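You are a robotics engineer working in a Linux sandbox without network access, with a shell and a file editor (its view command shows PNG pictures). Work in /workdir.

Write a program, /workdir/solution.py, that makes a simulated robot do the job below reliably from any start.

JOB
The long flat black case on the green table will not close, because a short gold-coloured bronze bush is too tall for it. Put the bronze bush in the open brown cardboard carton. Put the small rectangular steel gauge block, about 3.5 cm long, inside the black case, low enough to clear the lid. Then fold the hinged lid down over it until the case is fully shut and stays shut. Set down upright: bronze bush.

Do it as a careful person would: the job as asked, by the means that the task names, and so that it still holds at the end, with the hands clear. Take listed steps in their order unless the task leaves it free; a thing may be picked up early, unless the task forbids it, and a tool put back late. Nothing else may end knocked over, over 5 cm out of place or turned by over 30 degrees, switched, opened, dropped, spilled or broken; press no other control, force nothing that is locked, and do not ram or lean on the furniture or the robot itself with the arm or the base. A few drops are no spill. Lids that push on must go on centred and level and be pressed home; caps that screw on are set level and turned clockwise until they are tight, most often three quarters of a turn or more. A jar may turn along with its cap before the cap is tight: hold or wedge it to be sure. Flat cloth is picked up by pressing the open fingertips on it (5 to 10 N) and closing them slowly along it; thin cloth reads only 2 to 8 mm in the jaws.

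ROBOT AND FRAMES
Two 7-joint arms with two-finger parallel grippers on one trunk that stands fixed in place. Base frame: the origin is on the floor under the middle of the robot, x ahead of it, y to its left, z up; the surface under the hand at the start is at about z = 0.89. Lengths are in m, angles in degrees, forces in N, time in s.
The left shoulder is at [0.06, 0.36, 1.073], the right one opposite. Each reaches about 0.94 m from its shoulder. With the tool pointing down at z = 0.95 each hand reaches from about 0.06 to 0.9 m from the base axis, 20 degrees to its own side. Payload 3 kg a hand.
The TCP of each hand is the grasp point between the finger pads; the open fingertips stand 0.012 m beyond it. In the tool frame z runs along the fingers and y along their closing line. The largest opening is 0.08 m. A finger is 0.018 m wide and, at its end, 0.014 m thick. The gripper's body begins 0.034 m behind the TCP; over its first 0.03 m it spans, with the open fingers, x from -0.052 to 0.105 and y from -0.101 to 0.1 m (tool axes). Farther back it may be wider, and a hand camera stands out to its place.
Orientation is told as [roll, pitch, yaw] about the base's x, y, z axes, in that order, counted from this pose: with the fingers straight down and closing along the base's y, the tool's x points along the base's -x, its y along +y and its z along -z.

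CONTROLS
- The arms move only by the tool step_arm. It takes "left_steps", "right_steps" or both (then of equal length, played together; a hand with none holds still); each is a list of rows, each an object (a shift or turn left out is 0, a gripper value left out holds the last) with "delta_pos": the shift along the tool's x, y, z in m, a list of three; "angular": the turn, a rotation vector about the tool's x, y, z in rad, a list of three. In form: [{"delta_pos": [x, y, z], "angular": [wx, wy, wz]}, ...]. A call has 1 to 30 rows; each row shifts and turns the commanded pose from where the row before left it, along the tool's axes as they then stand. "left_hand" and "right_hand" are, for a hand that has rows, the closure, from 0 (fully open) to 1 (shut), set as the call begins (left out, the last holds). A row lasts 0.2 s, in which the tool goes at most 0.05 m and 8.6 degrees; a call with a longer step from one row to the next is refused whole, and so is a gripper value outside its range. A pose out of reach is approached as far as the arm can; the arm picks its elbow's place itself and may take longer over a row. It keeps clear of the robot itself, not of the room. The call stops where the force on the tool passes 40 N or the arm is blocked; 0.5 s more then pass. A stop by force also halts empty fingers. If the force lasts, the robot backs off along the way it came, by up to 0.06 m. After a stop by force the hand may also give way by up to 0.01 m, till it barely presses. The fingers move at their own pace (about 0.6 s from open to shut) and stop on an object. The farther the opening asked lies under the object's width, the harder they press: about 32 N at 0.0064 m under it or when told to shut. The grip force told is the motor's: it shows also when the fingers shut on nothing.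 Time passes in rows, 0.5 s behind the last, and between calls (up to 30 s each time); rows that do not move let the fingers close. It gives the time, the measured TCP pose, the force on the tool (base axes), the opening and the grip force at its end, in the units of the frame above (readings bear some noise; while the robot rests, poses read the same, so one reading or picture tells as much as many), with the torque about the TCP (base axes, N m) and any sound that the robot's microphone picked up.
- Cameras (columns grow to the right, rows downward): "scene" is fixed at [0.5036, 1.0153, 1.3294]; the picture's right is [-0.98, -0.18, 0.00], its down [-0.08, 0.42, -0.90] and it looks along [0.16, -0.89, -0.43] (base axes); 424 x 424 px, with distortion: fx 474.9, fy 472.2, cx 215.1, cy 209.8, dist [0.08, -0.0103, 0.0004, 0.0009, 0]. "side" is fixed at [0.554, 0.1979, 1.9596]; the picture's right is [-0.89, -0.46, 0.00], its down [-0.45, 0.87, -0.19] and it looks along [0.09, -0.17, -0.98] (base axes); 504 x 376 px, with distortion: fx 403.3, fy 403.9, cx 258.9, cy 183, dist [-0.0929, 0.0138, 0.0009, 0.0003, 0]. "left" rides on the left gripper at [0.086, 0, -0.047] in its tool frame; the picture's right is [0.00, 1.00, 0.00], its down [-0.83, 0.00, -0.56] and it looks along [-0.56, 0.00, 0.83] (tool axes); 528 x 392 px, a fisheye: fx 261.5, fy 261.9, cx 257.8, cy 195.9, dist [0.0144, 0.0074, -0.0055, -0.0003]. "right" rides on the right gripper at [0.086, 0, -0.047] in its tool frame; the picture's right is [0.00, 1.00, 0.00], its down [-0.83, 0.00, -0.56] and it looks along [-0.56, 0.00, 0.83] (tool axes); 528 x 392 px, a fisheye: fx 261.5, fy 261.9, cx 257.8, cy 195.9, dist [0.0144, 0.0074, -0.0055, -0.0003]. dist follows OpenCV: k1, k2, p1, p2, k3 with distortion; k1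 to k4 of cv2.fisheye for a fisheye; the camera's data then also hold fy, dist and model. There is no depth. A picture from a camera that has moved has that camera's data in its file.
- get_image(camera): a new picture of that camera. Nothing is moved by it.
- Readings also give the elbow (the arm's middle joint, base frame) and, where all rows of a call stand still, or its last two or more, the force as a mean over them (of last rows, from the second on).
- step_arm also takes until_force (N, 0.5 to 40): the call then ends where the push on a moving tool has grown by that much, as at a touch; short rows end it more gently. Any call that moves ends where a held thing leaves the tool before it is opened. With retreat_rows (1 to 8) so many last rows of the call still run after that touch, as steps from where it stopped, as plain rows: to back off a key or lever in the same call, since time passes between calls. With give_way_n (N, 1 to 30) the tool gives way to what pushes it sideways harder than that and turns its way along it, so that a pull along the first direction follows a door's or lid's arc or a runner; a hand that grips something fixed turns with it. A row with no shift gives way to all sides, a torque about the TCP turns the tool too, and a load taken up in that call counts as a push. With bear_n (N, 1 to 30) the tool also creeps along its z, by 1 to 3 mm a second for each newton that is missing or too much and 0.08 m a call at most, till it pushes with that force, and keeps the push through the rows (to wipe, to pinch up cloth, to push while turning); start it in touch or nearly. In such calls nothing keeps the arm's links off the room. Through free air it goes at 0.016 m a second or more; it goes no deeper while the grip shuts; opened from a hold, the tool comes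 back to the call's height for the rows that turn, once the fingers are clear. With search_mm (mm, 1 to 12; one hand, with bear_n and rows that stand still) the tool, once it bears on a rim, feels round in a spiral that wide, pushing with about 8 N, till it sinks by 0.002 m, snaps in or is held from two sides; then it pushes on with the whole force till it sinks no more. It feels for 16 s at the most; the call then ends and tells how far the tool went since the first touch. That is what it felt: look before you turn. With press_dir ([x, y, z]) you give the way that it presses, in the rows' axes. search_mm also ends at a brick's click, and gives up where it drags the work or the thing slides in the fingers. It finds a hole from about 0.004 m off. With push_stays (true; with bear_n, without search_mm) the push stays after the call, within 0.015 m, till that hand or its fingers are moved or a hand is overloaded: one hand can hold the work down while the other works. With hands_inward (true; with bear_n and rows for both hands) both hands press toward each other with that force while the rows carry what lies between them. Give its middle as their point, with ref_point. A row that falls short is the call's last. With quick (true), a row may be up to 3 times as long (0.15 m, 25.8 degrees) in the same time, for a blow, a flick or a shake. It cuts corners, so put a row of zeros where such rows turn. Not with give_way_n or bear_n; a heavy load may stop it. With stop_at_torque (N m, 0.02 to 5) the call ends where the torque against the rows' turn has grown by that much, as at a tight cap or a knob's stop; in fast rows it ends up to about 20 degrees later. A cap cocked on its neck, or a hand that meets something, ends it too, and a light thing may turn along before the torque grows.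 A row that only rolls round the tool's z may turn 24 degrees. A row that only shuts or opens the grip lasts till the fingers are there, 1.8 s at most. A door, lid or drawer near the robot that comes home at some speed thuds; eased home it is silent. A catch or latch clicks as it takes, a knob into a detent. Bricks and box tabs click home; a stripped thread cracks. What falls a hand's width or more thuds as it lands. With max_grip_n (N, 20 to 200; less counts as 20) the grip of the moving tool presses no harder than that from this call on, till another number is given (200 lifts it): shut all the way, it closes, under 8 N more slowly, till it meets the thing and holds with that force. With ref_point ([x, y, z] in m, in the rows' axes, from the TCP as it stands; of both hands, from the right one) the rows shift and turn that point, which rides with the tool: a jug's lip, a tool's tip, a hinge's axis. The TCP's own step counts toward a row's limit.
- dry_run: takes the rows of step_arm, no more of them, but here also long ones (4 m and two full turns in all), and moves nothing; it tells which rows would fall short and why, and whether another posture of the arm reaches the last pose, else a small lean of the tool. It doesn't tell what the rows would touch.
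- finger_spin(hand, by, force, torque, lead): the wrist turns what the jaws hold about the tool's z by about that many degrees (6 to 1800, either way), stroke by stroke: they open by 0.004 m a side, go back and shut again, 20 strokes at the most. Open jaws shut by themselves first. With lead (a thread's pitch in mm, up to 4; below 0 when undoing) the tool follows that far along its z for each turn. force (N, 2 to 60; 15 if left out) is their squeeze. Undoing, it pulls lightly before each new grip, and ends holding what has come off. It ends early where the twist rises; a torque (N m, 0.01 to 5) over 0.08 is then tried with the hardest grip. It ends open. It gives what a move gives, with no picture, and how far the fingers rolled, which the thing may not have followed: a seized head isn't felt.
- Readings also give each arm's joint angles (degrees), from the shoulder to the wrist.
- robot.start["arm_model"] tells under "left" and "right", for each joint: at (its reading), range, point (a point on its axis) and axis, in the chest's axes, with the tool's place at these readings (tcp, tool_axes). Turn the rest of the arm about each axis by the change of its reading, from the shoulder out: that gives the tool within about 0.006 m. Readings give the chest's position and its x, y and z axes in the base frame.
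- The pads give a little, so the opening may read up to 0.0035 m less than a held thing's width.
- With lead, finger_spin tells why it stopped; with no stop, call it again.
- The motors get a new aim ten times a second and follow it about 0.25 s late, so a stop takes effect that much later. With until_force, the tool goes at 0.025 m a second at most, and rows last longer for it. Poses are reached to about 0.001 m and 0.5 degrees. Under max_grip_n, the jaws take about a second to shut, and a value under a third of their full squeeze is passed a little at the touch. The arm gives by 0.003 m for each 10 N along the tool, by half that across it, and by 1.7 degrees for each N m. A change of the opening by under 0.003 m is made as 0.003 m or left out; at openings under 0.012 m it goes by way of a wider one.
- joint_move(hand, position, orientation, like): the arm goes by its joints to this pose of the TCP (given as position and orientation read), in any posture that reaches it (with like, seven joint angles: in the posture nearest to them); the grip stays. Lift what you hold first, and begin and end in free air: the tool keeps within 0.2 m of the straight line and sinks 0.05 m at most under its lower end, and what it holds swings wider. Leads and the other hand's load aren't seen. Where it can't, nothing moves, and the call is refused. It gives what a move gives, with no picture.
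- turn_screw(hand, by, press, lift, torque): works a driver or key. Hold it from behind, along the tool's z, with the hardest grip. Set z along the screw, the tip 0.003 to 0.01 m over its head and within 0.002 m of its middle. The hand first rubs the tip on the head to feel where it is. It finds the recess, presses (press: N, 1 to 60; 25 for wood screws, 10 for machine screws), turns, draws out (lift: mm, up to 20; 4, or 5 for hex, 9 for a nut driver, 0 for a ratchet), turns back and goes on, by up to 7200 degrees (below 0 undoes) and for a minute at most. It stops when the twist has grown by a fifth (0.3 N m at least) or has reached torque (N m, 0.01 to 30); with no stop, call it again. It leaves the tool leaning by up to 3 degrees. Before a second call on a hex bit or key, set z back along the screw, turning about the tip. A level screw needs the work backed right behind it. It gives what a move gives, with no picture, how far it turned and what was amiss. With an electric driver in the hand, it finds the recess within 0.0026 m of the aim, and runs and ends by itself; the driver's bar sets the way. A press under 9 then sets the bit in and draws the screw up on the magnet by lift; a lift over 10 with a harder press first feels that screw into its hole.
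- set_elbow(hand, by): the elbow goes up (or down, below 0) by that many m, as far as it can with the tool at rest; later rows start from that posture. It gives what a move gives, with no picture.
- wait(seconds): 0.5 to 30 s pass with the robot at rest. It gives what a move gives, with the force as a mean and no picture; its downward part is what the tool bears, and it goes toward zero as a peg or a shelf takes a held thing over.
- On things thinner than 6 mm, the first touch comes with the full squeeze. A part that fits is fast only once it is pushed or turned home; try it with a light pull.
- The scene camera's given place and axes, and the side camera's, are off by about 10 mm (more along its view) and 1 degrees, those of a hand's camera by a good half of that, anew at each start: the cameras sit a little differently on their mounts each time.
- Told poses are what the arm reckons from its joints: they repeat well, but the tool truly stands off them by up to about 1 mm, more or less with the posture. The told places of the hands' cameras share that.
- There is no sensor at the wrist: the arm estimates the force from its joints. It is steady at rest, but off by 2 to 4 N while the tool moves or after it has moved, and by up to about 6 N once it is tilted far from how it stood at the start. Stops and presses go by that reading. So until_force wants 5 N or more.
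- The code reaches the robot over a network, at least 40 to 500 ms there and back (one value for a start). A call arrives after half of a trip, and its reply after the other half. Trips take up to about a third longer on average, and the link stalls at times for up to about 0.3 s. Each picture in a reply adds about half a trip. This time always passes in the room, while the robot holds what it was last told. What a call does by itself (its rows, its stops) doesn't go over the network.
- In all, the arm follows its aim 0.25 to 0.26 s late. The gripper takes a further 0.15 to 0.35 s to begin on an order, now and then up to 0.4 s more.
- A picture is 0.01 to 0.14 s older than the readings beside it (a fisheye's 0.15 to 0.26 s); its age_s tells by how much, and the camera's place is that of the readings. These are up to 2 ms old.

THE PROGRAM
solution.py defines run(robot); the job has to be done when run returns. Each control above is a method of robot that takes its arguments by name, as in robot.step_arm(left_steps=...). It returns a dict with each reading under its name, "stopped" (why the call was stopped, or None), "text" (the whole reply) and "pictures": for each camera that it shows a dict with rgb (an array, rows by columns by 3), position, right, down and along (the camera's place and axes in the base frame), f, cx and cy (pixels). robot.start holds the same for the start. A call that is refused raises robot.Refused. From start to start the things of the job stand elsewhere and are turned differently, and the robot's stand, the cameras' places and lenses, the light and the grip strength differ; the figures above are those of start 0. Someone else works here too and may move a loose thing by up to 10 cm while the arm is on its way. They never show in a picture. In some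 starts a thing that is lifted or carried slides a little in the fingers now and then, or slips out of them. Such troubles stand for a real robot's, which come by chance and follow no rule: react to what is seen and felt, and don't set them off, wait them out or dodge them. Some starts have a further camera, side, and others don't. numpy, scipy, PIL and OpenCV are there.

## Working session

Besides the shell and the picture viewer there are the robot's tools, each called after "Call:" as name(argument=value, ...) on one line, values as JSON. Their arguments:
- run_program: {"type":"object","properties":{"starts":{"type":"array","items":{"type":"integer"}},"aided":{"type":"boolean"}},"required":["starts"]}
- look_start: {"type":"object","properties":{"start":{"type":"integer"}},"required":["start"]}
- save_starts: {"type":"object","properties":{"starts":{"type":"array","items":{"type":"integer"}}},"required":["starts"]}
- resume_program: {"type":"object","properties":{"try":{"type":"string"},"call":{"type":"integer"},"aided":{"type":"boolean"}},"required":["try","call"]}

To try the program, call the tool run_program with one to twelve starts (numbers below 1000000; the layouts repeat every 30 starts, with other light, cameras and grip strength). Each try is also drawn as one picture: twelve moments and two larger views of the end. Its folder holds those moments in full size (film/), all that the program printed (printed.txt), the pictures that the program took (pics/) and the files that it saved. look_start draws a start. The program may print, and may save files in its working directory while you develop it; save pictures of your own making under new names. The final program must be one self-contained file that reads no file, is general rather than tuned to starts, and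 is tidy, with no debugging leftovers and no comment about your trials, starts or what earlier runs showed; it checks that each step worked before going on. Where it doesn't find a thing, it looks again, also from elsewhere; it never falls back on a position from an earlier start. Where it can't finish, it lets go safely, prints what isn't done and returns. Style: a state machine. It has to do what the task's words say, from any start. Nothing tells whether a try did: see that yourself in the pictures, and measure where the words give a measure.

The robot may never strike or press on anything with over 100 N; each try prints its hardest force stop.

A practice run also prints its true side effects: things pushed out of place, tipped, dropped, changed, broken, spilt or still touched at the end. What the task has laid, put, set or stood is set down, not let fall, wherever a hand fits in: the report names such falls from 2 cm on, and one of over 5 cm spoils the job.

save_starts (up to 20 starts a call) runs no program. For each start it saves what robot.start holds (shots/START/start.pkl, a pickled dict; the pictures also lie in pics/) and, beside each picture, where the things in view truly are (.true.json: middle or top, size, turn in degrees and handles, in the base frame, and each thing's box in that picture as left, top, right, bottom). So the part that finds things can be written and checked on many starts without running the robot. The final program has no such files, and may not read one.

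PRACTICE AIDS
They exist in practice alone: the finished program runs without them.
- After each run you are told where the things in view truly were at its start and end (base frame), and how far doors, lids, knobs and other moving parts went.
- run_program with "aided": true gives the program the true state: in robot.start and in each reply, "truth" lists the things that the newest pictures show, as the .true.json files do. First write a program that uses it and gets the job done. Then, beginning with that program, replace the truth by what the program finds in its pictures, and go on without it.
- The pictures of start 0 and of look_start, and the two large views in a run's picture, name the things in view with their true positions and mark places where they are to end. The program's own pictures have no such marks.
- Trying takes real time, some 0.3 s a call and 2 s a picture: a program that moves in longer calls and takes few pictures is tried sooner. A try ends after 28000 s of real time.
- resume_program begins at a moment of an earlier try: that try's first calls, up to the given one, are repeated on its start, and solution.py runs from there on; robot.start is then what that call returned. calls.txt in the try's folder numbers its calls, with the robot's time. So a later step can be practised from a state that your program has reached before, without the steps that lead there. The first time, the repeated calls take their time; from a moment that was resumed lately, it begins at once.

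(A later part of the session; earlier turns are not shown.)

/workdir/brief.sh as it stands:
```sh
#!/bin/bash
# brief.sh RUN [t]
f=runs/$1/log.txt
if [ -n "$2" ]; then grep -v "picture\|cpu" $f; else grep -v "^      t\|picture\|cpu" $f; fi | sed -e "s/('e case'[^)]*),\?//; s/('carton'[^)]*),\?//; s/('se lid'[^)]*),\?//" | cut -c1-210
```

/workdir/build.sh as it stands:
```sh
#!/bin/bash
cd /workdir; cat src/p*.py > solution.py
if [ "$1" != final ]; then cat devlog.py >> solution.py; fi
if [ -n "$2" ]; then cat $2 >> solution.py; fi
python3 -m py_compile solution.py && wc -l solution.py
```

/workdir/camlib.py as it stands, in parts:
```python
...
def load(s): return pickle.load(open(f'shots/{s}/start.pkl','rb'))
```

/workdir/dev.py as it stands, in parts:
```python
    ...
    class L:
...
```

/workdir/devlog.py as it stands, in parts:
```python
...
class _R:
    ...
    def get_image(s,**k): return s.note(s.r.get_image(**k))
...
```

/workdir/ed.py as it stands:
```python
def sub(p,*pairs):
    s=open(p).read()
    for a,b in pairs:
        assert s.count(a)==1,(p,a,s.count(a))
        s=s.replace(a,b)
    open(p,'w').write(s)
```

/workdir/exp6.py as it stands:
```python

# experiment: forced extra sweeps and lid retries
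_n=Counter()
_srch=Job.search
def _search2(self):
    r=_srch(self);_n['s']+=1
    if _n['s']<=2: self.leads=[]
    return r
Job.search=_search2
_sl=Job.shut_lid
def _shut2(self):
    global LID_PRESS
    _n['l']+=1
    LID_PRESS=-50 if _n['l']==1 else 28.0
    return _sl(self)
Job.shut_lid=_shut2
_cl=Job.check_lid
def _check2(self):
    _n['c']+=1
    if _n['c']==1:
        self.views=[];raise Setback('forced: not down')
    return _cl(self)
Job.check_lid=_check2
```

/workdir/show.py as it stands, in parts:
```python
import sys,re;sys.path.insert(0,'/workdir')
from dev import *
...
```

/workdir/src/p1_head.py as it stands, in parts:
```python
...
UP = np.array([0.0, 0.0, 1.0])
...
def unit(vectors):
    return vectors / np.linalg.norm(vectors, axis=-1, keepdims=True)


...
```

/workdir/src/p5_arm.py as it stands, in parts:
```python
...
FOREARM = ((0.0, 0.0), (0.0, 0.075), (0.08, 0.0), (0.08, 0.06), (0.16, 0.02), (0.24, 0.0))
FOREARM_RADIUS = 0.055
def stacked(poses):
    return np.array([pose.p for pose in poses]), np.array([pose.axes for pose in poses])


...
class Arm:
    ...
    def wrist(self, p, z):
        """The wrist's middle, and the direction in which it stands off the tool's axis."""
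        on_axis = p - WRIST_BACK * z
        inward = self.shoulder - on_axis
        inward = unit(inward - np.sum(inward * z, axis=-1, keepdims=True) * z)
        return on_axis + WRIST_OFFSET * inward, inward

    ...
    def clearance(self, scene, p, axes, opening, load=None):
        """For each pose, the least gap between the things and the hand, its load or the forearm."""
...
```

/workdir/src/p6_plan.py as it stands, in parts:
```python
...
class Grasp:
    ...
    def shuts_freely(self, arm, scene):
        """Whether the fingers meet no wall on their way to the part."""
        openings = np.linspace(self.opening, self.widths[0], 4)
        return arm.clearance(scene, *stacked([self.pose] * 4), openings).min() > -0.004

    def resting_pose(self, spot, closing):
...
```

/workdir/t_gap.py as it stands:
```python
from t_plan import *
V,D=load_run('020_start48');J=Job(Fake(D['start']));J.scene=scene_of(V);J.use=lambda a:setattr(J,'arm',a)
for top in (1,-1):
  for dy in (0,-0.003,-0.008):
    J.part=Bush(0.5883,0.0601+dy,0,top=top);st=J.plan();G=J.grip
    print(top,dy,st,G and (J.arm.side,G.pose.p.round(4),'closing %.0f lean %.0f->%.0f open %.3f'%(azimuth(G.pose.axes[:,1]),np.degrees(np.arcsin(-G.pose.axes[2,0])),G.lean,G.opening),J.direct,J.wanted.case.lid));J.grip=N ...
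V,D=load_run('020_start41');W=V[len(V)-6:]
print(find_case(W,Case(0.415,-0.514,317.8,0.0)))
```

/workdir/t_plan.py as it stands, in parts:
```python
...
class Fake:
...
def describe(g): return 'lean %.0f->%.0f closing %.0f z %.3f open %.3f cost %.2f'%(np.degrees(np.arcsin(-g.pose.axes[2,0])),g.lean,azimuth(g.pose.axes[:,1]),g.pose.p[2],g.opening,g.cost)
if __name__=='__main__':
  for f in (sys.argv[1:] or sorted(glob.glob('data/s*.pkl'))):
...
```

```bash
cd /workdir; cat > /tmp/e.py <<'EOF'
import sys; sys.path.insert(0,'/workdir')
from ed import sub
sub('src/p6_plan.py',
('''        """Whether the fingers meet no wall on their way to the part."""
        openings = np.linspace(self.opening, self.widths[0], 4)
        return arm.clearance(scene, *stacked([self.pose] * 4), openings).min() > -0.004
''','''        """Whether no wall stands between the fingers."""
        openings = np.linspace(self.opening, 0, 8)
        return arm.clearance(scene, *stacked([self.pose] * len(openings)), openings).min() > -0.004
'''))
EOF
python3 /tmp/e.py; python3 t_gap.py; time python3 t_all.py 6
```

```text
1 0 State.GRASP ('right', array([0.5883, 0.0561, 0.913 ]), 'closing 180 lean 7->7 open 0.035', True, 105.0)
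1 -0.003 State.GRASP ('right', array([0.5883, 0.0531, 0.917 ]), 'closing 180 lean 7->7 open 0.035', True, 105.0)
1 -0.008 State.GRASP ('left', array([0.5883, 0.0481, 0.9134]), 'closing 0 lean -10->-10 open 0.047', True, 105.0)
-1 0 State.GRASP ('left', array([0.5883, 0.0561, 0.9134]), 'closing 0 lean -10->-10 open 0.035', False, 105.0)
-1 -0.003 State.GRASP ('left', array([0.5883, 0.0531, 0.9134]), 'closing 0 lean -10->-10 open 0.035', False, 105.0)
-1 -0.008 State.GRASP ('right', array([0.5883, 0.0509, 0.9062]), 'closing 180 lean 18->-50 open 0.035', False, 105.0)
Case(x=np.float64(0.41800000000000004), y=np.float64(-0.516), yaw=np.float64(318.75), lid=0.0)
006_start0 0 [0.909, 0.204] left lid 105 direct 1 cost 2.3 lean -28 skew 16 w 6 | bad 0
008_start31 1 [0.734, -0.161] right lid 85 direct 1 cost 2.4 lean 25 skew 24 w 6 | bad 0
009_start62 2 [0.787, 0.173] left lid 105 direct 1 cost 0.5 lean 18 skew 8 w 6 | bad 0
010_start94 4 [0.912, 0.213] left lid 105 direct 1 cost 1.7 lean -35 skew 0 w 32 | bad 0
008_start33 3 [0.902, 0.113] left lid 105 direct 1 cost 5.1 lean -50 skew 0 w 32 | bad 0
009_start65 5 [0.833, 0.116] left lid 105 direct 1 cost 1.0 lean 9 skew 0 w 32 | bad 0
010_start96 6 [0.859, 0.21] left lid 105 direct 1 cost 0.2 lean 18 skew 0 w 6 | bad 0
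018_start37 7 [0.784, -0.153] right lid 105 direct 1 cost 3.0 lean -35 skew 0 w 6 | bad 0
010_start98 8 [0.885, 0.271] left lid 105 direct 1 cost 2.6 lean 9 skew -16 w 6 | bad 0
009_start69 9 [0.864, 0.148] left lid 105 direct 1 cost 0.2 lean 18 skew 0 w 6 | bad 0
009_start70 10 [0.835, 0.081] left lid 105 direct 1 cost 0.2 lean 18 skew 0 w 6 | bad 0
008_start42 12 [0.924, 0.032] left lid 105 direct 0 cost 10.1 lean -47 skew -21 w 32 | bad 0
008_start41 11 [0.632, -0.492] right lid 105 direct 1 cost 0.2 lean 0 skew 0 w 6 | bad 0
008_start43 13 [0.794, 0.037] right lid 105 direct 1 cost 2.0 lean 18 skew 24 w 6 | bad 0
009_start75 15 [0.868, 0.131] left lid 105 direct 1 cost 1.2 lean 18 skew 0 w 32 | bad 0
010_start104 14 [0.714, 0.044] right lid 105 direct 1 cost 0.3 lean 0 skew -0 w 6 | bad 0
009_start77 17 [0.719, 0.208] left lid 105 direct 1 cost 1.2 lean 18 skew 0 w 32 | bad 0
008_start46 16 [0.898, -0.171] right lid 105 direct 1 cost 6.2 lean -47 skew 40 w 6 | bad 0
010_start109 19 [0.807, 0.216] left lid 105 direct 1 cost 0.6 lean 18 skew -16 w 6 | bad 0
009_start80 20 [0.822, 0.111] left lid 105 direct 1 cost 0.2 lean 9 skew 8 w 6 | bad 0
008_start48 18 [0.899, 0.025] TURN_CARTON | bad 6
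011_start51 21 [0.907, 0.147] left lid 105 direct 1 cost 3.3 lean -35 skew 0 w 32 | bad 0
010_start112 22 [0.71, -0.018] left lid 105 direct 1 cost 0.1 lean 9 skew 0 w 6 | bad 0
011_start53 23 [0.662, 0.073] left lid 105 direct 1 cost 0.7 lean 9 skew 0 w 6 | bad 0
011_start54 24 [0.708, 0.027] right lid 105 direct 1 cost 0.3 lean 18 skew 0 w 6 | bad 0
010_start116 26 [0.869, 0.185] left lid 105 direct 1 cost 1.5 lean 18 skew -24 w 6 | bad 0
008_start55 25 [0.756, -0.249] right lid 105 direct 1 cost 3.8 lean -35 skew 0 w 32 | bad 0
011_start57 27 [0.769, 0.081] left lid 105 direct 1 cost 0.7 lean 9 skew 16 w 6 | bad 0
010_start118 28 [0.852, 0.159] left lid 105 direct 1 cost 0.2 lean 18 skew 0 w 6 | bad 0
009_start89 29 [0.76, 0.067] left lid 105 direct 1 cost 0.0 lean 9 skew 0 w 6 | bad 0
real	1m46.698s
user	3m23.487s
sys	0m1.039s
```

```bash
cd /workdir; sed -i "s/if _n\['s'\]<=2: self.leads=\[\]/if _n['s']<=2 and self.scene.case.y<-0.4: self.leads=[]/" exp6.py; ./build.sh dev exp6.py
```

```text
1897 solution.py
```

Call:
run_program(starts=[41,42,48,78], aided=true)

```text
start 41: the program ran to its end; ended at 512 s after 184 calls; force stops 0; side effects: none; picture: runs/021_start41/film.png
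truly, at the start (base frame, m): bronze bush middle [0.42, -0.513, 0.906], turned 45.0 degrees; parts carton top [0.745, -0.139, 0.893], turned 1.0 degrees; gauge block middle [0.632, -0.492, 0.897], turned -151.0 degrees; gauge case top [0.42, -0.513, 0.894], turned 48.0 degrees; gauge case lid middle [0.375, -0.564, 0.955], turned to 105.0 degrees (shut 0.0, open 105.0); black gauge case middle [0.42, -0.513, 0.899], turned 48.0 degrees; red clipboard clip middle [0.276, -0.534, 0.901], turned to -0.0 degrees (shut 0.0, open 28.0); marker pen middle [0.645, -0.146, 0.902], turned 24.0 degrees; red clipboard middle [0.174, -0.616, 0.896], turned 39.0 degrees; job list sheet middle [0.165, -0.625, 0.893], its own corners [[-0.006, -0.63, 0.893], [0.127, -0.792, 0.893], [0.336, -0.621, 0.893], [0.203, -0.459, 0.893]], 100% lying open; stores slip middle [0.538, -0.677, 0.89], its own corners [[0.541, -0.748, 0.89], [0.607, -0.66, 0.89], [0.535, -0.606, 0.89], [0.469, -0.694, 0.89]], 100% lying open; open parts carton middle [0.745, -0.139, 0.92], turned 1.0 degrees
truly, at the end (base frame, m): bronze bush middle [0.791, -0.14, 0.905], turned 98.0 degrees; parts carton top [0.745, -0.139, 0.893], turned 1.0 degrees; gauge block middle [0.421, -0.507, 0.901], turned 101.0 degrees; gauge case top [0.42, -0.513, 0.894], turned 48.0 degrees; gauge case lid middle [0.421, -0.514, 0.914], turned to -0.0 degrees (shut 0.0, open 105.0); black gauge case middle [0.42, -0.513, 0.899], turned 48.0 degrees; red clipboard clip middle [0.276, -0.534, 0.901], turned to -0.0 degrees (shut 0.0, open 28.0); stores slip middle [0.538, -0.677, 0.89], its own corners [[0.541, -0.748, 0.89], [0.607, -0.66, 0.89], [0.535, -0.606, 0.89], [0.469, -0.694, 0.89]], 100% lying open; red clipboard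 middle [0.174, -0.616, 0.896], turned 39.0 degrees; job list sheet middle [0.165, -0.625, 0.893], its own corners [[-0.006, -0.63, 0.893], [0.127, -0.792, 0.893], [0.336, -0.621, 0.893], [0.203, -0.459, 0.893]], 100% lying open; lid middle [0.657, -0.828, 1.09], turned 45.0 degrees
truly, parts that move: gauge case lid turns from 0 (shut) to 105 (open) degrees: 105 at the start, -0 to 105 on the way, -0 at the end; red clipboard clip turns from 0 (shut) to 28 (open) degrees: -0 at the start, -0 to -0 on the way, -0 at the end
survey: the hand fell short
set_down: the part has slipped out of the fingers
shut_lid: the lid's catch has not taken
check_lid: forced: not down
The job is done.
t 512.1 pictures 61 surveys 4

start 42: the program ran to its end; ended at 442 s after 154 calls; force stops 0; side effects: none; picture: runs/021_start42/film.png
truly, at the start (base frame, m): bronze bush middle [0.659, -0.015, 0.906], turned 90.0 degrees; parts carton top [0.573, 0.271, 0.893], turned 68.0 degrees; gauge block middle [0.924, 0.032, 0.897], turned -160.0 degrees; gauge case top [0.659, -0.015, 0.894], turned 93.0 degrees; gauge case lid middle [0.664, -0.084, 0.955], turned to 105.0 degrees (shut 0.0, open 105.0); marker pen middle [0.541, 0.177, 0.902], turned 91.0 degrees; open parts carton middle [0.573, 0.271, 0.92], turned 68.0 degrees; job list sheet middle [0.559, -0.275, 0.893], its own corners [[0.441, -0.399, 0.893], [0.65, -0.42, 0.893], [0.677, -0.151, 0.893], [0.468, -0.131, 0.893]], 100% lying open; red clipboard middle [0.559, -0.262, 0.896], turned 84.0 degrees; red clipboard clip middle [0.573, -0.132, 0.901], turned to -0.0 degrees (shut 0.0, open 28.0); black gauge case middle [0.659, -0.015, 0.899], turned 93.0 degrees; packing list sheet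 middle [0.861, -0.291, 0.89], its own corners [[0.943, -0.135, 0.89], [0.73, -0.173, 0.891], [0.778, -0.447, 0.89], [0.991, -0.41, 0.89]], 100% lying open; stores slip middle [0.859, -0.048, 0.89], its own corners [[0.912, -0.096, 0.89], [0.896, 0.013, 0.89], [0.807, 0.001, 0.89], [0.823, -0.108, 0.89]], 100% lying open
truly, at the end (base frame, m): bronze bush middle [0.589, 0.312, 0.905], turned 170.0 degrees; parts carton top [0.573, 0.271, 0.893], turned 68.0 degrees; gauge block middle [0.659, -0.025, 0.898], turned 90.0 degrees; gauge case top [0.661, -0.032, 0.894], turned 92.0 degrees; gauge case lid middle [0.663, -0.032, 0.914], turned to -0.0 degrees (shut 0.0, open 105.0)
truly, parts that move: gauge case lid turns from 0 (shut) to 105 (open) degrees: 105 at the start, -0 to 105 on the way, -0 at the end; red clipboard clip turns from 0 (shut) to 28 (open) degrees: -0 at the start, -0 to -0 on the way, -0 at the end
grasp: the hand was stopped on its way
carry: the part has slipped out of the fingers
carry: the case or the carton is not as it was
survey: the part has slipped out of the fingers
shut_lid: the lid's catch has not taken
check_lid: forced: not down
The job is done.
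t 442.0 pictures 49 surveys 4

start 48: the program ran to its end; ended at 404 s after 145 calls; force stops 0; side effects: none; picture: runs/021_start48/film.png
truly, at the start (base frame, m): bronze bush middle [0.659, -0.065, 0.906], turned 90.0 degrees; parts carton top [0.691, 0.157, 0.893], turned -176.0 degrees; gauge block middle [0.899, 0.025, 0.897], turned -140.0 degrees; gauge case top [0.659, -0.065, 0.894], turned 93.0 degrees; gauge case lid middle [0.664, -0.134, 0.955], turned to 105.0 degrees (shut 0.0, open 105.0); open parts carton middle [0.691, 0.157, 0.92], turned -176.0 degrees; job list sheet middle [0.559, -0.325, 0.893], its own corners [[0.441, -0.45, 0.893], [0.65, -0.47, 0.893], [0.677, -0.201, 0.893], [0.468, -0.181, 0.893]], 100% lying open; red clipboard middle [0.559, -0.313, 0.896], turned 84.0 degrees; red clipboard clip middle [0.573, -0.182, 0.901], turned to -0.0 degrees (shut 0.0, open 28.0); marker pen middle [0.79, 0.169, 0.902], turned -153.0 degrees; black gauge case middle [0.659, -0.065, 0.899], turned 93.0 degrees
truly, at the end (base frame, m): bronze bush middle [0.68, 0.173, 0.905], turned 112.0 degrees; parts carton top [0.703, 0.156, 0.893], turned -177.0 degrees; gauge block middle [0.656, -0.065, 0.901], turned 159.0 degrees; gauge case top [0.66, -0.066, 0.894], turned 93.0 degrees; gauge case lid middle [0.661, -0.066, 0.914], turned to -0.0 degrees (shut 0.0, open 105.0); job list sheet middle [0.559, -0.325, 0.893], its own corners [[0.441, -0.45, 0.893], [0.65, -0.47, 0.893], [0.677, -0.201, 0.893], [0.468, -0.181, 0.893]], 100% lying open; red clipboard middle [0.559, -0.313, 0.896], turned 84.0 degrees
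truly, parts that move: gauge case lid turns from 0 (shut) to 105 (open) degrees: 105 at the start, -0 to 105 on the way, -0 at the end; red clipboard clip turns from 0 (shut) to 28 (open) degrees: -0 at the start, -0 to -0 on the way, -0 at the end
shut_lid: the lid's catch has not taken
check_lid: forced: not down
The job is done.
t 404.5 pictures 46 surveys 4

start 78: the program ran to its end; ended at 424 s after 145 calls; force stops 0; side effects: none; picture: runs/021_start78/film.png
truly, at the start (base frame, m): bronze bush middle [0.659, -0.065, 0.906], turned 90.0 degrees; parts carton top [0.691, 0.157, 0.893], turned -176.0 degrees; gauge block middle [0.899, 0.025, 0.897], turned -140.0 degrees; gauge case top [0.659, -0.065, 0.894], turned 93.0 degrees; gauge case lid middle [0.664, -0.134, 0.955], turned to 105.0 degrees (shut 0.0, open 105.0); open parts carton middle [0.691, 0.157, 0.92], turned -176.0 degrees; red clipboard clip middle [0.573, -0.182, 0.901], turned to -0.0 degrees (shut 0.0, open 28.0); red clipboard middle [0.559, -0.313, 0.896], turned 84.0 degrees; job list sheet middle [0.559, -0.325, 0.893], its own corners [[0.441, -0.45, 0.893], [0.65, -0.47, 0.893], [0.677, -0.201, 0.893], [0.468, -0.181, 0.893]], 100% lying open; marker pen middle [0.79, 0.169, 0.902], turned -153.0 degrees; black gauge case middle [0.659, -0.065, 0.899], turned 93.0 degrees
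truly, at the end (base frame, m): bronze bush middle [0.656, 0.171, 0.905], turned 112.0 degrees; parts carton top [0.704, 0.154, 0.893], turned -177.0 degrees; gauge block middle [0.655, -0.064, 0.901], turned 159.0 degrees; gauge case top [0.66, -0.065, 0.894], turned 93.0 degrees; gauge case lid middle [0.661, -0.065, 0.914], turned to -0.0 degrees (shut 0.0, open 105.0); job list sheet middle [0.559, -0.325, 0.893], its own corners [[0.441, -0.45, 0.893], [0.65, -0.47, 0.893], [0.677, -0.201, 0.893], [0.468, -0.181, 0.893]], 100% lying open; red clipboard middle [0.559, -0.313, 0.896], turned 84.0 degrees
truly, parts that move: gauge case lid turns from 0 (shut) to 105 (open) degrees: 105 at the start, -0 to 105 on the way, -0 at the end; red clipboard clip turns from 0 (shut) to 28 (open) degrees: -0 at the start, -0 to -0 on the way, -0 at the end
shut_lid: the lid's catch has not taken
check_lid: forced: not down
The job is done.
t 423.7 pictures 46 surveys 4
```

```bash
cd /workdir; ./brief.sh 021_start41 t | grep -B6 "fell short" | cut -c1-150; echo; grep -v "cpu" runs/021_start42/log.txt | sed -n '/^SEARCH step 1/,/^SHUT_LID/p' | sed "s/\(search \[([^)]*)\).*/\1/; s/'//g; s/(e bush[^)]*), //; s/(carton[^)]*),\?//" | grep -v picture | cut -c1-175 | head -90
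```

```text
      t244.0 r 24 [0.6515, -0.2604, 1.1503] [-0.1, 0.2, -60.4] F [-1.0, 0.3, -0.7] w 0.0799 j7 29.0 el1.16  
      t248.3 r 18 [0.7103, -0.2512, 1.1306] [-0.1, -0.5, 9.6] F [-0.6, 1.4, -0.4] w 0.0799 j7 -34.8 el1.17  
      t252.6 r 18 [0.672, -0.2569, 1.1501] [0.1, 0.0, 79.2] F [0.2, 1.4, -1.6] w 0.0799 j7 -107.6 el1.18  
      t258.3 r 25 [0.3874, -0.5127, 1.2522] [-0.2, 0.2, 0.5] F [-0.5, 0.6, -0.2] w 0.0799 j7 -81.9 el1.20  
      t264.9 l 30 [0.4435, -0.0759, 1.1528] [0.3, 0.3, 17.7] F [-0.2, -1.2, -0.6] w 0.0799 j7 63.8 el1.38  
      t266.3 l 4 [0.4434, -0.0765, 1.153] [0.2, 0.3, 17.7] F [-0.3, -1.3, 0.0] w 0.0799 j7 63.8 el1.38  
    !! Setback('the hand fell short')

SEARCH step 1
    search [(Block[0.9241, 0.0311, 112.5, 0.89, 0.014], 0.74)
INSPECT step 1
      t113.5 l 30 [0.8202, 0.059, 1.0022] [2.1, 13.1, 177.3] F [-1.9, -0.4, -0.2] w 0.0802 j7 -151.4 el1.21  
      t115.3 l 5 [0.8245, 0.0479, 1.0022] [0.0, 15.0, 170.0] F [-1.3, -1.5, -0.1] w 0.0802 j7 -157.2 el1.20  
      t118.6 l 11 [0.7906, 0.0549, 0.9997] [-0.1, 29.8, 169.7] F [-3.0, 0.4, -1.1] w 0.0802 j7 -144.3 el1.28  
    search [(Block[0.9241, 0.0326, 108.75, 0.89, 0.014], 0.78)
    truth [( block, [0.924, 0.032, 0.897], -160.0, 0), (se lid, 105.0, None, None),  (e case, [0.659, -0.015, 0.899], 93.0, 0)]
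PLAN step 1
GRASP step 1
    grip left [0.9201 0.0323 0.9066] closing -85 lean -50->-50 open 0.058 skew 0 cost 5.22 direct False
      t125.1 l 15 [0.878, 0.029, 0.9416] [0.4, 50.2, -174.8] F [-3.0, -1.9, 1.2] w 0.0581 j7 -107.3 el1.17  
    confirm Block[0.9249, 0.033, 106.25, 0.89, 0.014] 0.81
      t129.0 l 6 [0.9207, 0.0333, 0.9156] [1.0, 50.4, -174.5] F [-3.7, 2.0, -1.0] w 0.0581 j7 -129.0 el1.02 stopped in row 6 (left hand): the arm was blocked (forearm on somet
    !! Setback(the hand was stopped on its way)
RECOVER step 1
      t131.2 l 7 [0.8747, 0.0296, 0.9533] [0.9, 50.4, -174.7] F [-3.5, 0.0, 0.0] w 0.0581 j7 -109.7 el1.18  
INSPECT step 1
      t135.5 l 16 [0.825, 0.0503, 1.0018] [0.2, 15.1, 170.0] F [-2.1, -1.9, -1.0] w 0.0802 j7 -159.1 el1.21  
      t138.8 l 11 [0.8038, 0.0544, 0.9724] [-0.3, 29.6, 170.1] F [-3.1, 0.4, -0.5] w 0.0802 j7 -146.7 el1.26  
    search [(Block[0.925, 0.0351, 110.0, 0.89, 0.014], 0.79)
    truth [( block, [0.924, 0.035, 0.897], -157.0, 0), (se lid, 105.0, None, None),  (e case, [0.661, -0.032, 0.899], 92.0, 0)]
PLAN step 1
GRASP step 1
    grip left [0.921  0.0352 0.9068] closing -91 lean -47->-47 open 0.058 skew 0 cost 5.69 direct False
      t145.1 l 15 [0.8802, 0.0352, 0.9448] [0.4, 47.2, 179.1] F [-3.2, 1.4, 0.3] w 0.0581 j7 -122.6 el1.17  
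    confirm Block[0.9254, 0.0355, 108.75, 0.89, 0.014] 0.82
      t148.8 l 6 [0.9206, 0.036, 0.9061] [-0.4, 47.0, 179.0] F [-5.3, 0.9, -0.1] w 0.0581 j7 -137.8 el1.04  
      t150.3 l 2 [0.9206, 0.0359, 0.9062] [-0.4, 47.0, 179.0] F [-5.3, 0.9, 0.0] w 0.0346 j7 -137.8 el1.04  
      t152.6 l 8 [0.8799, 0.036, 0.944] [-0.4, 47.0, 179.0] F [-4.4, 0.3, 1.7] w 0.0346 j7 -122.6 el1.17  
CARRY step 1
      t154.5 l 24 [0.8801, 0.0364, 1.0004] [-0.4, 47.0, 179.0] F [-3.3, 1.2, 0.8] w 0.0 j7 -126.9 el1.20 stopped in row 6 (left hand): the held thing left the tool; the comman
    !! Setback(the part has slipped out of the fingers)
RECOVER step 1
      t155.6 l 2 [0.8801, 0.0363, 1.0002] [-0.4, 47.0, 179.0] F [-3.3, 1.2, 0.5] w 0.0 j7 -126.9 el1.20  
INSPECT step 1
      t159.8 l 14 [0.8045, 0.0497, 1.0048] [0.0, 14.9, 170.1] F [-1.2, -1.0, 0.0] w 0.0798 j7 -157.1 el1.23  
      t163.0 l 11 [0.7597, 0.0581, 0.972] [-0.1, 30.1, 169.7] F [-1.1, 0.3, -0.5] w 0.0798 j7 -142.3 el1.29  
    search [(Block[0.8873, 0.0469, 158.75, 0.89, 0.009], 0.8)
    truth [( block, [0.887, 0.047, 0.894], 69.0, 90), (se lid, 105.0, None, None),  (e case, [0.661, -0.032, 0.899], 92.0, 0)]
PLAN step 1
GRASP step 1
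    grip left [0.8873 0.0469 0.907 ] closing -103 lean -35->-35 open 0.041 skew 8 cost 0.72 direct True
      t167.7 l 13 [0.8566, 0.0548, 0.9672] [0.1, 35.0, 167.0] F [-3.6, -0.9, -0.9] w 0.0407 j7 -152.2 el1.21  
    confirm Block[0.8881, 0.0469, 156.25, 0.89, 0.009] 0.83
      t171.7 l 6 [0.8871, 0.0464, 0.9066] [0.1, 35.0, 167.0] F [-3.8, 0.8, 0.6] w 0.0407 j7 -155.1 el1.14  
      t173.4 l 2 [0.887, 0.0464, 0.9066] [0.1, 35.0, 167.0] F [-3.6, 0.7, 0.7] w 0.0133 j7 -155.1 el1.14  
      t175.9 l 9 [0.8573, 0.0542, 0.9666] [0.1, 35.0, 166.5] F [-1.5, 0.2, -1.3] w 0.0133 j7 -152.8 el1.21  
CARRY step 1
      t182.9 l 30 [0.7562, 0.0267, 0.9706] [-25.4, -6.8, -9.8] F [0.7, 0.7, -2.3] w 0.0133 j7 -3.8 el1.26  
      t186.8 l 16 [0.7091, 0.0149, 0.9715] [0.0, 34.9, 68.3] F [-1.1, -0.2, 0.4] w 0.0129 j7 72.4 el1.26  
    !! Setback(the case or the carton is not as it was)
RECOVER step 1
      t188.2 l 2 [0.711, 0.0193, 0.9784] [0.0, 34.9, 68.2] F [-1.2, -1.0, -0.4] w 0.0129 j7 72.5 el1.26  
SURVEY step 1
      t193.7 r 24 [0.6502, -0.2522, 1.1488] [0.1, -0.2, -59.7] F [-1.5, -1.2, 1.8] w 0.0802 j7 72.9 el1.38  
      t198.5 r 19 [0.709, -0.2414, 1.1298] [0.2, 0.2, 10.4] F [-0.5, -0.7, -0.1] w 0.0802 j7 7.8 el1.34  
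      t203.2 r 18 [0.6702, -0.2488, 1.15] [-0.1, 0.1, 80.2] F [0.3, 1.2, 1.6] w 0.0802 j7 -62.3 el1.36  
      t209.2 r 25 [0.387, -0.513, 1.2505] [0.2, -0.1, 0.1] F [0.5, 1.1, 2.0] w 0.0802 j7 -39.3 el1.37  
      t212.9 l 18 [0.6175, 0.1414, 1.1508] [0.0, -0.1, 48.9] F [-0.8, -1.5, 0.2] w 0.0 j7 69.7 el1.38 stopped in row 16 (left hand): the held thing left the tool; the comma th
    !! Setback(the part has slipped out of the fingers)
RECOVER step 1
      t214.1 l 2 [0.6176, 0.1413, 1.1508] [0.1, 0.0, 48.9] F [-0.7, -1.7, 0.3] w 0.0 j7 69.7 el1.38  
SURVEY step 1
      t220.8 l 27 [0.3857, 0.5122, 1.2497] [0.0, -0.1, 0.2] F [-0.8, -1.5, -0.3] w 0.0802 j7 -5.7 el1.36  
      t226.3 r 24 [0.65, -0.2522, 1.15] [0.0, 0.0, -59.6] F [-1.6, -0.8, 2.4] w 0.0802 j7 54.8 el1.36  
      t230.9 r 18 [0.7094, -0.242, 1.1304] [-0.2, -0.2, 10.2] F [-1.2, 0.4, 2.3] w 0.0802 j7 -13.9 el1.33  
      t235.7 r 19 [0.6699, -0.2489, 1.1503] [0.2, -0.1, 80.4] F [-0.4, 1.4, 2.1] w 0.0802 j7 -77.9 el1.36  
      t241.8 r 25 [0.3859, -0.5118, 1.2497] [-0.1, -0.1, 0.0] F [-1.8, 0.1, 2.1] w 0.0802 j7 8.4 el1.32  
      t247.9 l 27 [0.6175, 0.1414, 1.1484] [0.1, 0.0, 48.4] F [-1.8, 0.6, -0.8] w 0.0802 j7 69.5 el1.38  
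      t252.6 l 18 [0.675, 0.12, 1.1309] [-0.1, -0.1, -21.1] F [-2.1, -1.5, -0.4] w 0.0802 j7 0.4 el1.35  
      t257.4 l 19 [0.6384, 0.1347, 1.1498] [0.1, -0.1, -91.3] F [-0.7, -1.9, -1.2] w 0.0802 j7 -69.0 el1.37  
    search [(Block[0.6612, 0.153, 127.5, 0.89, 0.009], 0.87)
    Case[0.6595, -0.034, 1.3125, 105.0] Carton[0.5735, 0.274, 68.25]
    truth [( block, [0.661, 0.153, 0.894], -101.0, 90), (se lid, 105.0, None, None),  (e case, [0.661, -0.032, 0.899], 92.0, 0)]
SEARCH step 1
    search [(Block[0.6612, 0.153, 127.5, 0.89, 0.009], 0.87)
INSPECT step 1
      t266.8 l 14 [0.6599, 0.1059, 1.0203] [-0.1, -0.1, -90.2] F [-0.3, -0.4, 1.5] w 0.0802 j7 -66.1 el1.34  
      t270.6 l 13 [0.6611, 0.043, 1.0099] [0.1, 30.0, -89.9] F [-1.7, -0.1, -1.0] w 0.0802 j7 -50.3 el1.27  
    search [(Block[0.6617, 0.1532, 126.25, 0.89, 0.009], 0.89)
    truth [( block, [0.661, 0.153, 0.894], -101.0, 90), (se lid, 105.0, None, None),  (e case, [0.661, -0.032, 0.899], 92.0, 0)]
PLAN step 1
GRASP step 1
    grip left [0.6617 0.1532 0.9068] closing 52 lean -28->-28 open 0.045 skew 16 cost 0.83 direct True
      t276.2 l 16 [0.6828, 0.1381, 0.9704] [0.2, 28.2, -37.6] F [0.9, -2.4, 0.0] w 0.0448 j7 -16.4 el1.23  
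    confirm Block[0.6614, 0.154, 127.5, 0.89, 0.009] 0.83
      t280.2 l 6 [0.6613, 0.153, 0.9066] [0.2, 28.2, -37.6] F [-0.3, -1.7, -2.2] w 0.0448 j7 -15.5 el1.25  
      t281.8 l 2 [0.6612, 0.153, 0.9066] [0.2, 28.2, -37.6] F [-0.3, -1.9, -2.1] w 0.0133 j7 -15.5 el1.25  
      t284.3 l 9 [0.6818, 0.138, 0.9704] [-0.2, 27.9, -37.8] F [-1.2, -2.9, -2.0] w 0.0133 j7 -16.4 el1.23  
```

```bash
cd /workdir; grep -n "12[59]\.[0-9]\|blocked" runs/021_start42/calls.txt | cut -c1-400; cp solution.py /tmp/sol_exp6.py; cat > solution.py <<'EOF'
def run(robot):
    print(robot.start['text'][:1500])
    for c in ('scene','side'):
        try: robot.get_image(camera=c)
        except robot.Refused as e: print(e)
EOF
```

```text
39:39 125.1 s step_arm
40:40 125.3 s get_image
41:41 129.0 s step_arm
```

Call:
resume_program(try="021_start42", call=41, aided=true)

```text
start 42: the program ran to its end; ended at 130 s after 2 calls; force stops 0; side effects: gauge case is still touched; parts carton is still touched; picture: runs/022_start42/film.png
truly, at the start (base frame, m): bronze bush middle [0.659, -0.015, 0.906], turned 90.0 degrees; parts carton top [0.573, 0.271, 0.893], turned 68.0 degrees; gauge block middle [0.924, 0.032, 0.897], turned -160.0 degrees; gauge case top [0.659, -0.015, 0.894], turned 93.0 degrees; gauge case lid middle [0.664, -0.084, 0.955], turned to 105.0 degrees (shut 0.0, open 105.0); marker pen middle [0.541, 0.177, 0.902], turned 91.0 degrees; open parts carton middle [0.573, 0.271, 0.92], turned 68.0 degrees; job list sheet middle [0.559, -0.275, 0.893], its own corners [[0.441, -0.399, 0.893], [0.65, -0.42, 0.893], [0.677, -0.151, 0.893], [0.468, -0.131, 0.893]], 100% lying open; red clipboard middle [0.559, -0.262, 0.896], turned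 84.0 degrees; red clipboard clip middle [0.573, -0.132, 0.901], turned to -0.0 degrees (shut 0.0, open 28.0); black gauge case middle [0.659, -0.015, 0.899], turned 93.0 degrees; packing list sheet middle [0.861, -0.291, 0.89], its own corners [[0.943, -0.135, 0.89], [0.73, -0.173, 0.891], [0.778, -0.447, 0.89], [0.991, -0.41, 0.89]], 100% lying open; stores slip middle [0.859, -0.048, 0.89], its own corners [[0.912, -0.096, 0.89], [0.896, 0.013, 0.89], [0.807, 0.001, 0.89], [0.823, -0.108, 0.89]], 100% lying open
truly, at the end (base frame, m): bronze bush middle [0.589, 0.312, 0.905], turned 170.0 degrees; parts carton top [0.573, 0.271, 0.893], turned 68.0 degrees; gauge block middle [0.924, 0.035, 0.897], turned -157.0 degrees; gauge case top [0.661, -0.032, 0.894], turned 92.0 degrees; gauge case lid middle [0.666, -0.1, 0.955], turned to 105.0 degrees (shut 0.0, open 105.0); stores slip middle [0.859, -0.048, 0.89], its own corners [[0.912, -0.096, 0.89], [0.896, 0.013, 0.89], [0.807, 0.001, 0.89], [0.823, -0.108, 0.89]], 100% lying open; water bottle middle [1.051, -0.07, 0.991], turned 90.0 degrees; drawing sheet middle [1.085, 0.17, 0.975], its own corners [[1.198, 0.305, 0.966], [0.982, 0.312, 0.962], [0.972, 0.035, 0.976], [1.188, 0.027, 0.977]], 100% lying open; black gauge case middle [0.661, -0.032, 0.899], turned 92.0 degrees; foam tray insert middle [1.17, 0.158, 0.965], turned 89.0 degrees; yellow note middle [1.16, -0.119, 0.891], its own corners [[1.2, -0.172, 0.89], [1.194, -0.062, 0.891], [1.119, -0.066, 0.89], [1.125, -0.175, 0.89]], 100% lying open; packing list sheet middle [0.861, -0.291, 0.89], its own corners [[0.943, -0.135, 0.89], [0.73, -0.173, 0.891], [0.778, -0.447, 0.89], [0.991, -0.41, 0.89]], 100% lying open; chrome wrench middle [1.099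, 0.357, 0.959], turned -180.0 degrees; red clipboard clip middle [0.573, -0.134, 0.901], turned to -0.0 degrees (shut 0.0, open 28.0); steel socket middle [1.191, -0.258, 0.906], turned 90.0 degrees; receipt slip middle [1.294, -0.12, 0.89], its own corners [[1.347, -0.182, 0.89], [1.34, -0.053, 0.89], [1.241, -0.058, 0.89], [1.247, -0.188, 0.891]], 100% lying open
truly, parts that move: gauge case lid turns from 0 (shut) to 105 (open) degrees: 105 at the start, 105 to 105 on the way, 105 at the end; red clipboard clip turns from 0 (shut) to 28 (open) degrees: -0 at the start, -0 to -0 on the way, -0 at the end
t: 129.0
left_position: [0.921, 0.0332, 0.9158]
left_orientation: [1.0, 50.4, -174.5]
left_ft_force: [-3.7, 2.0, -1.0]
left_mean force: [-4.23, 2.09, -0.84]
left_torque: [-0.03, -0.45, -0.19]
left_gripper_width: 0.0581
left_grasp_force: 0.0
left_joint angles: [23.4, 83.8, -4.4, 21.4, -33.3, 33.3, -129.0]
left_elbow: [0.359, 0.238, 1.0249]
right_position: [0.3864, -0.5129, 1.2498]
right_orientation: [-0.1, -0.1, 0.1]
right_ft_force: [-2.6, 0.5, 1.8]
right_mean force: [-2.64, 0.19, 2.27]
right_torque: [-0.14, -0.25, -0.01]
right_gripper_width: 0.0802
right_grasp_force: 0.1
right_joint angles: [-24.5, -34.9, -0.4, 125.6, -0.3, 89.1, -24.9]
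right_elbow: [-0.0429, -0.3139, 1.3788]
left joints allow a turn about the tool's z of: [80.0, -250.0]
the left forearm leant on something, up to 38 N
chest position: [0.0001, -0.0, 1.0728]
chest axes: [[1.0, 0.0, 0.0], [0.0, 1.0, 0.0001], [0.0, -0.0001, 1.0]]
stops so far: 1
stopped in row 6 (left hand): the arm was blocked (forearm on something outside); the commanded pose is now the measured one
```

```bash
cd /workdir; cp /tmp/sol_exp6.py solution.py; ls runs/022_start42/pics; python3 -c "
import cv2,glob
f=sorted(glob.glob('runs/022_start42/pics/*.png'))
ims=[cv2.imread(x) for x in f if 'scene' in x or 'side' in x]
ims=[cv2.resize(i,None,fx=800/i.shape[0],fy=800/i.shape[0],interpolation=cv2.INTER_CUBIC) for i in ims]
cv2.imwrite('/tmp/a.png',cv2.hconcat(ims[-2:]))"
```

```text
056_scene.json
056_scene.png
057_side.json
057_side.png
```

View /tmp/a.png

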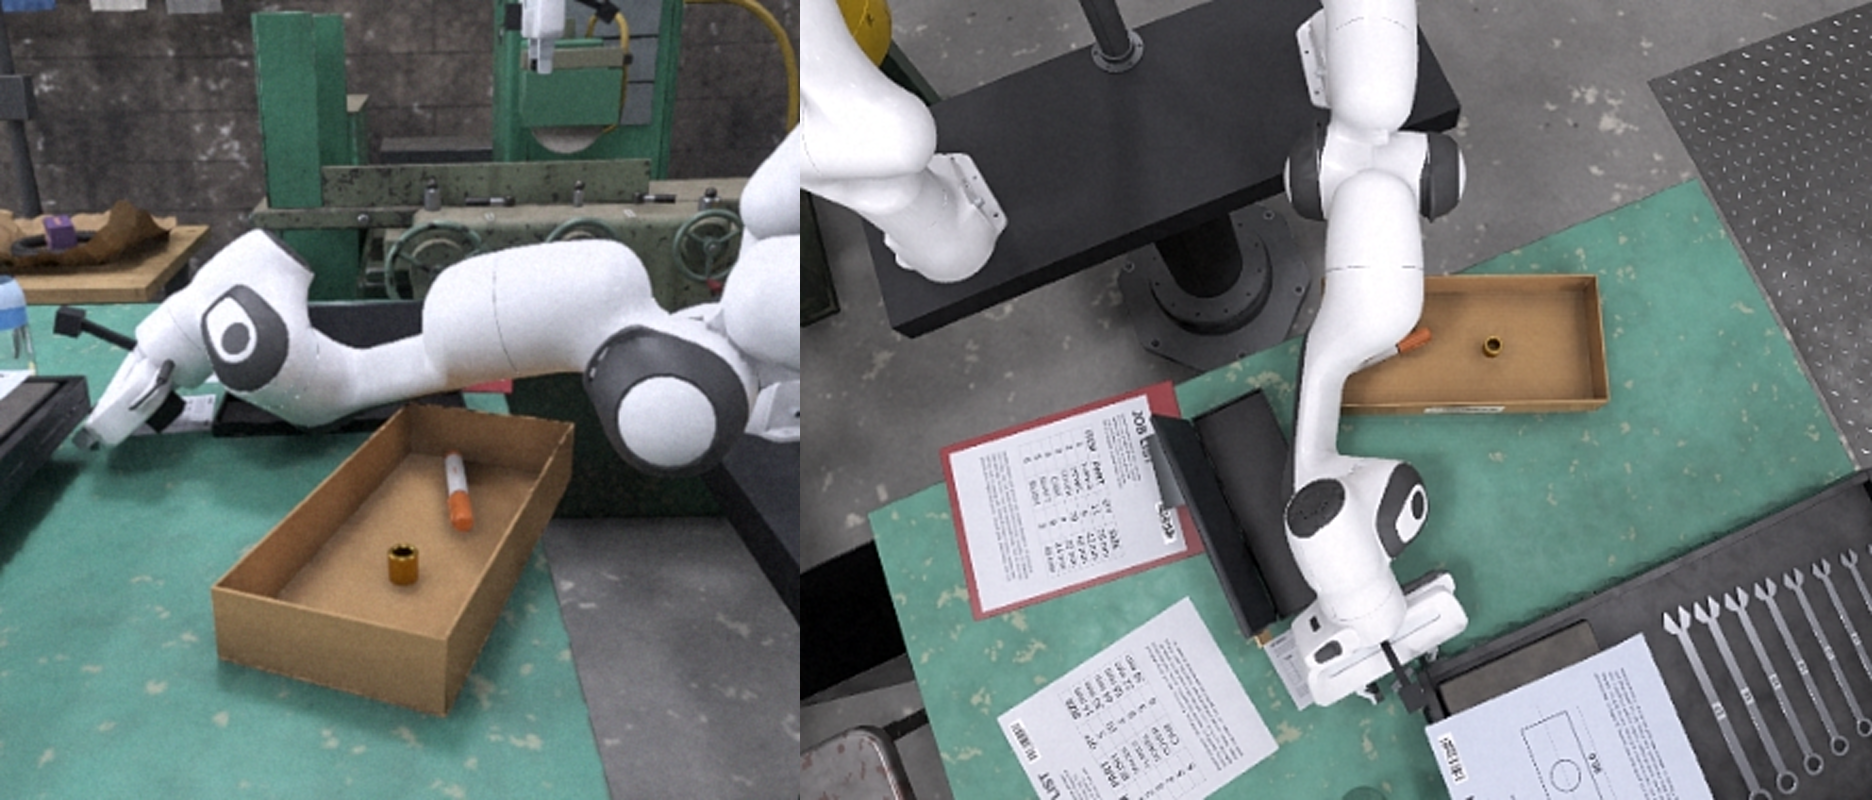

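```bash
cd /workdir; cat runs/022_start42/pics/057_side.json | head -c 900; echo; cat > t_fore.py <<'EOF'
from t_plan import *
import json
def proj(J,P):
    A=np.column_stack([J['right'],J['down'],J['along']]);L=(np.array(P)-J['position'])@A
    K=np.array([[J['f'],0,J['cx']],[0,J.get('fy',J['f']),J['cy']],[0,0,1]])
    return cv2.projectPoints(L.reshape(-1,1,3),np.zeros(3),np.zeros(3),K,np.array(J.get('dist',[0]*5),float))[0][:,0],L[:,2]
def draw(png,arms,scale=2):
    J=json.load(open(png.replace('.png','.json')));im=cv2.resize(cv2.imread(png),None,fx=scale,fy=scale,interpolation=cv2.INTER_CUBIC)
    for a in arms:
        p,axes=stacked([a.pose]);wrist,inward=a.wrist(p,axes[...,2])
        bulge,forearm=a.sign*np.cross(axes[...,2],inward),unit(unit(a.shoulder-wrist)+0.14*UP)
        P=np.vstack([wrist+al*forearm+s*bulge for al,s in FOREARM]);U,d=proj(J,P)
        for u,z in zip(U,d): cv2.circle(im,tuple(int(x*scale) for x in u),int(scale*J['f']*FOREARM_RADIUS/z),(0,0,255),1)
    return im
def arm(side,p,o):
    return Arm(Fake({side+'_position':p,side+'_orientation':o,side+'_gripper_width':0.08,side+'_ft_force':[0,0,0]}),side)
if __name__=='__main__':
    a=[arm('left',[0.921,0.0332,0.9158],[1.0,50.4,-174.5]),arm('right',[0.3864,-0.5129,1.2498],[0,0,0])]
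    b=[arm('left',[0.4766,0.2569,1.1721],[0,0,0]),arm('right',[0.5295,-0.2541,1.183],[0,0,0])]
    ims=[draw('runs/022_start42/pics/057_side.png',a),draw('start0/pics/000_side.png',b)]
    h=min(i.shape[0] for i in ims);cv2.imwrite('/tmp/a.png',cv2.hconcat([cv2.resize(i,(i.shape[1]*h//i.shape[0],h)) for i in ims]))
EOF
python3 t_fore.py
```

```text
{"position": [0.7775, 0.0147, 1.9274], "right": [0.3814, 0.9244, 0.0], "down": [0.9028, -0.3725, -0.2149], "along": [-0.1986, 0.082, -0.9766], "f": 378.5, "cx": 258.9, "cy": 183.0, "fy": 379.1, "dist": [-0.0929, 0.0138, 0.0009, 0.0003, 0], "model": "radial", "age_s": 0.114}
```

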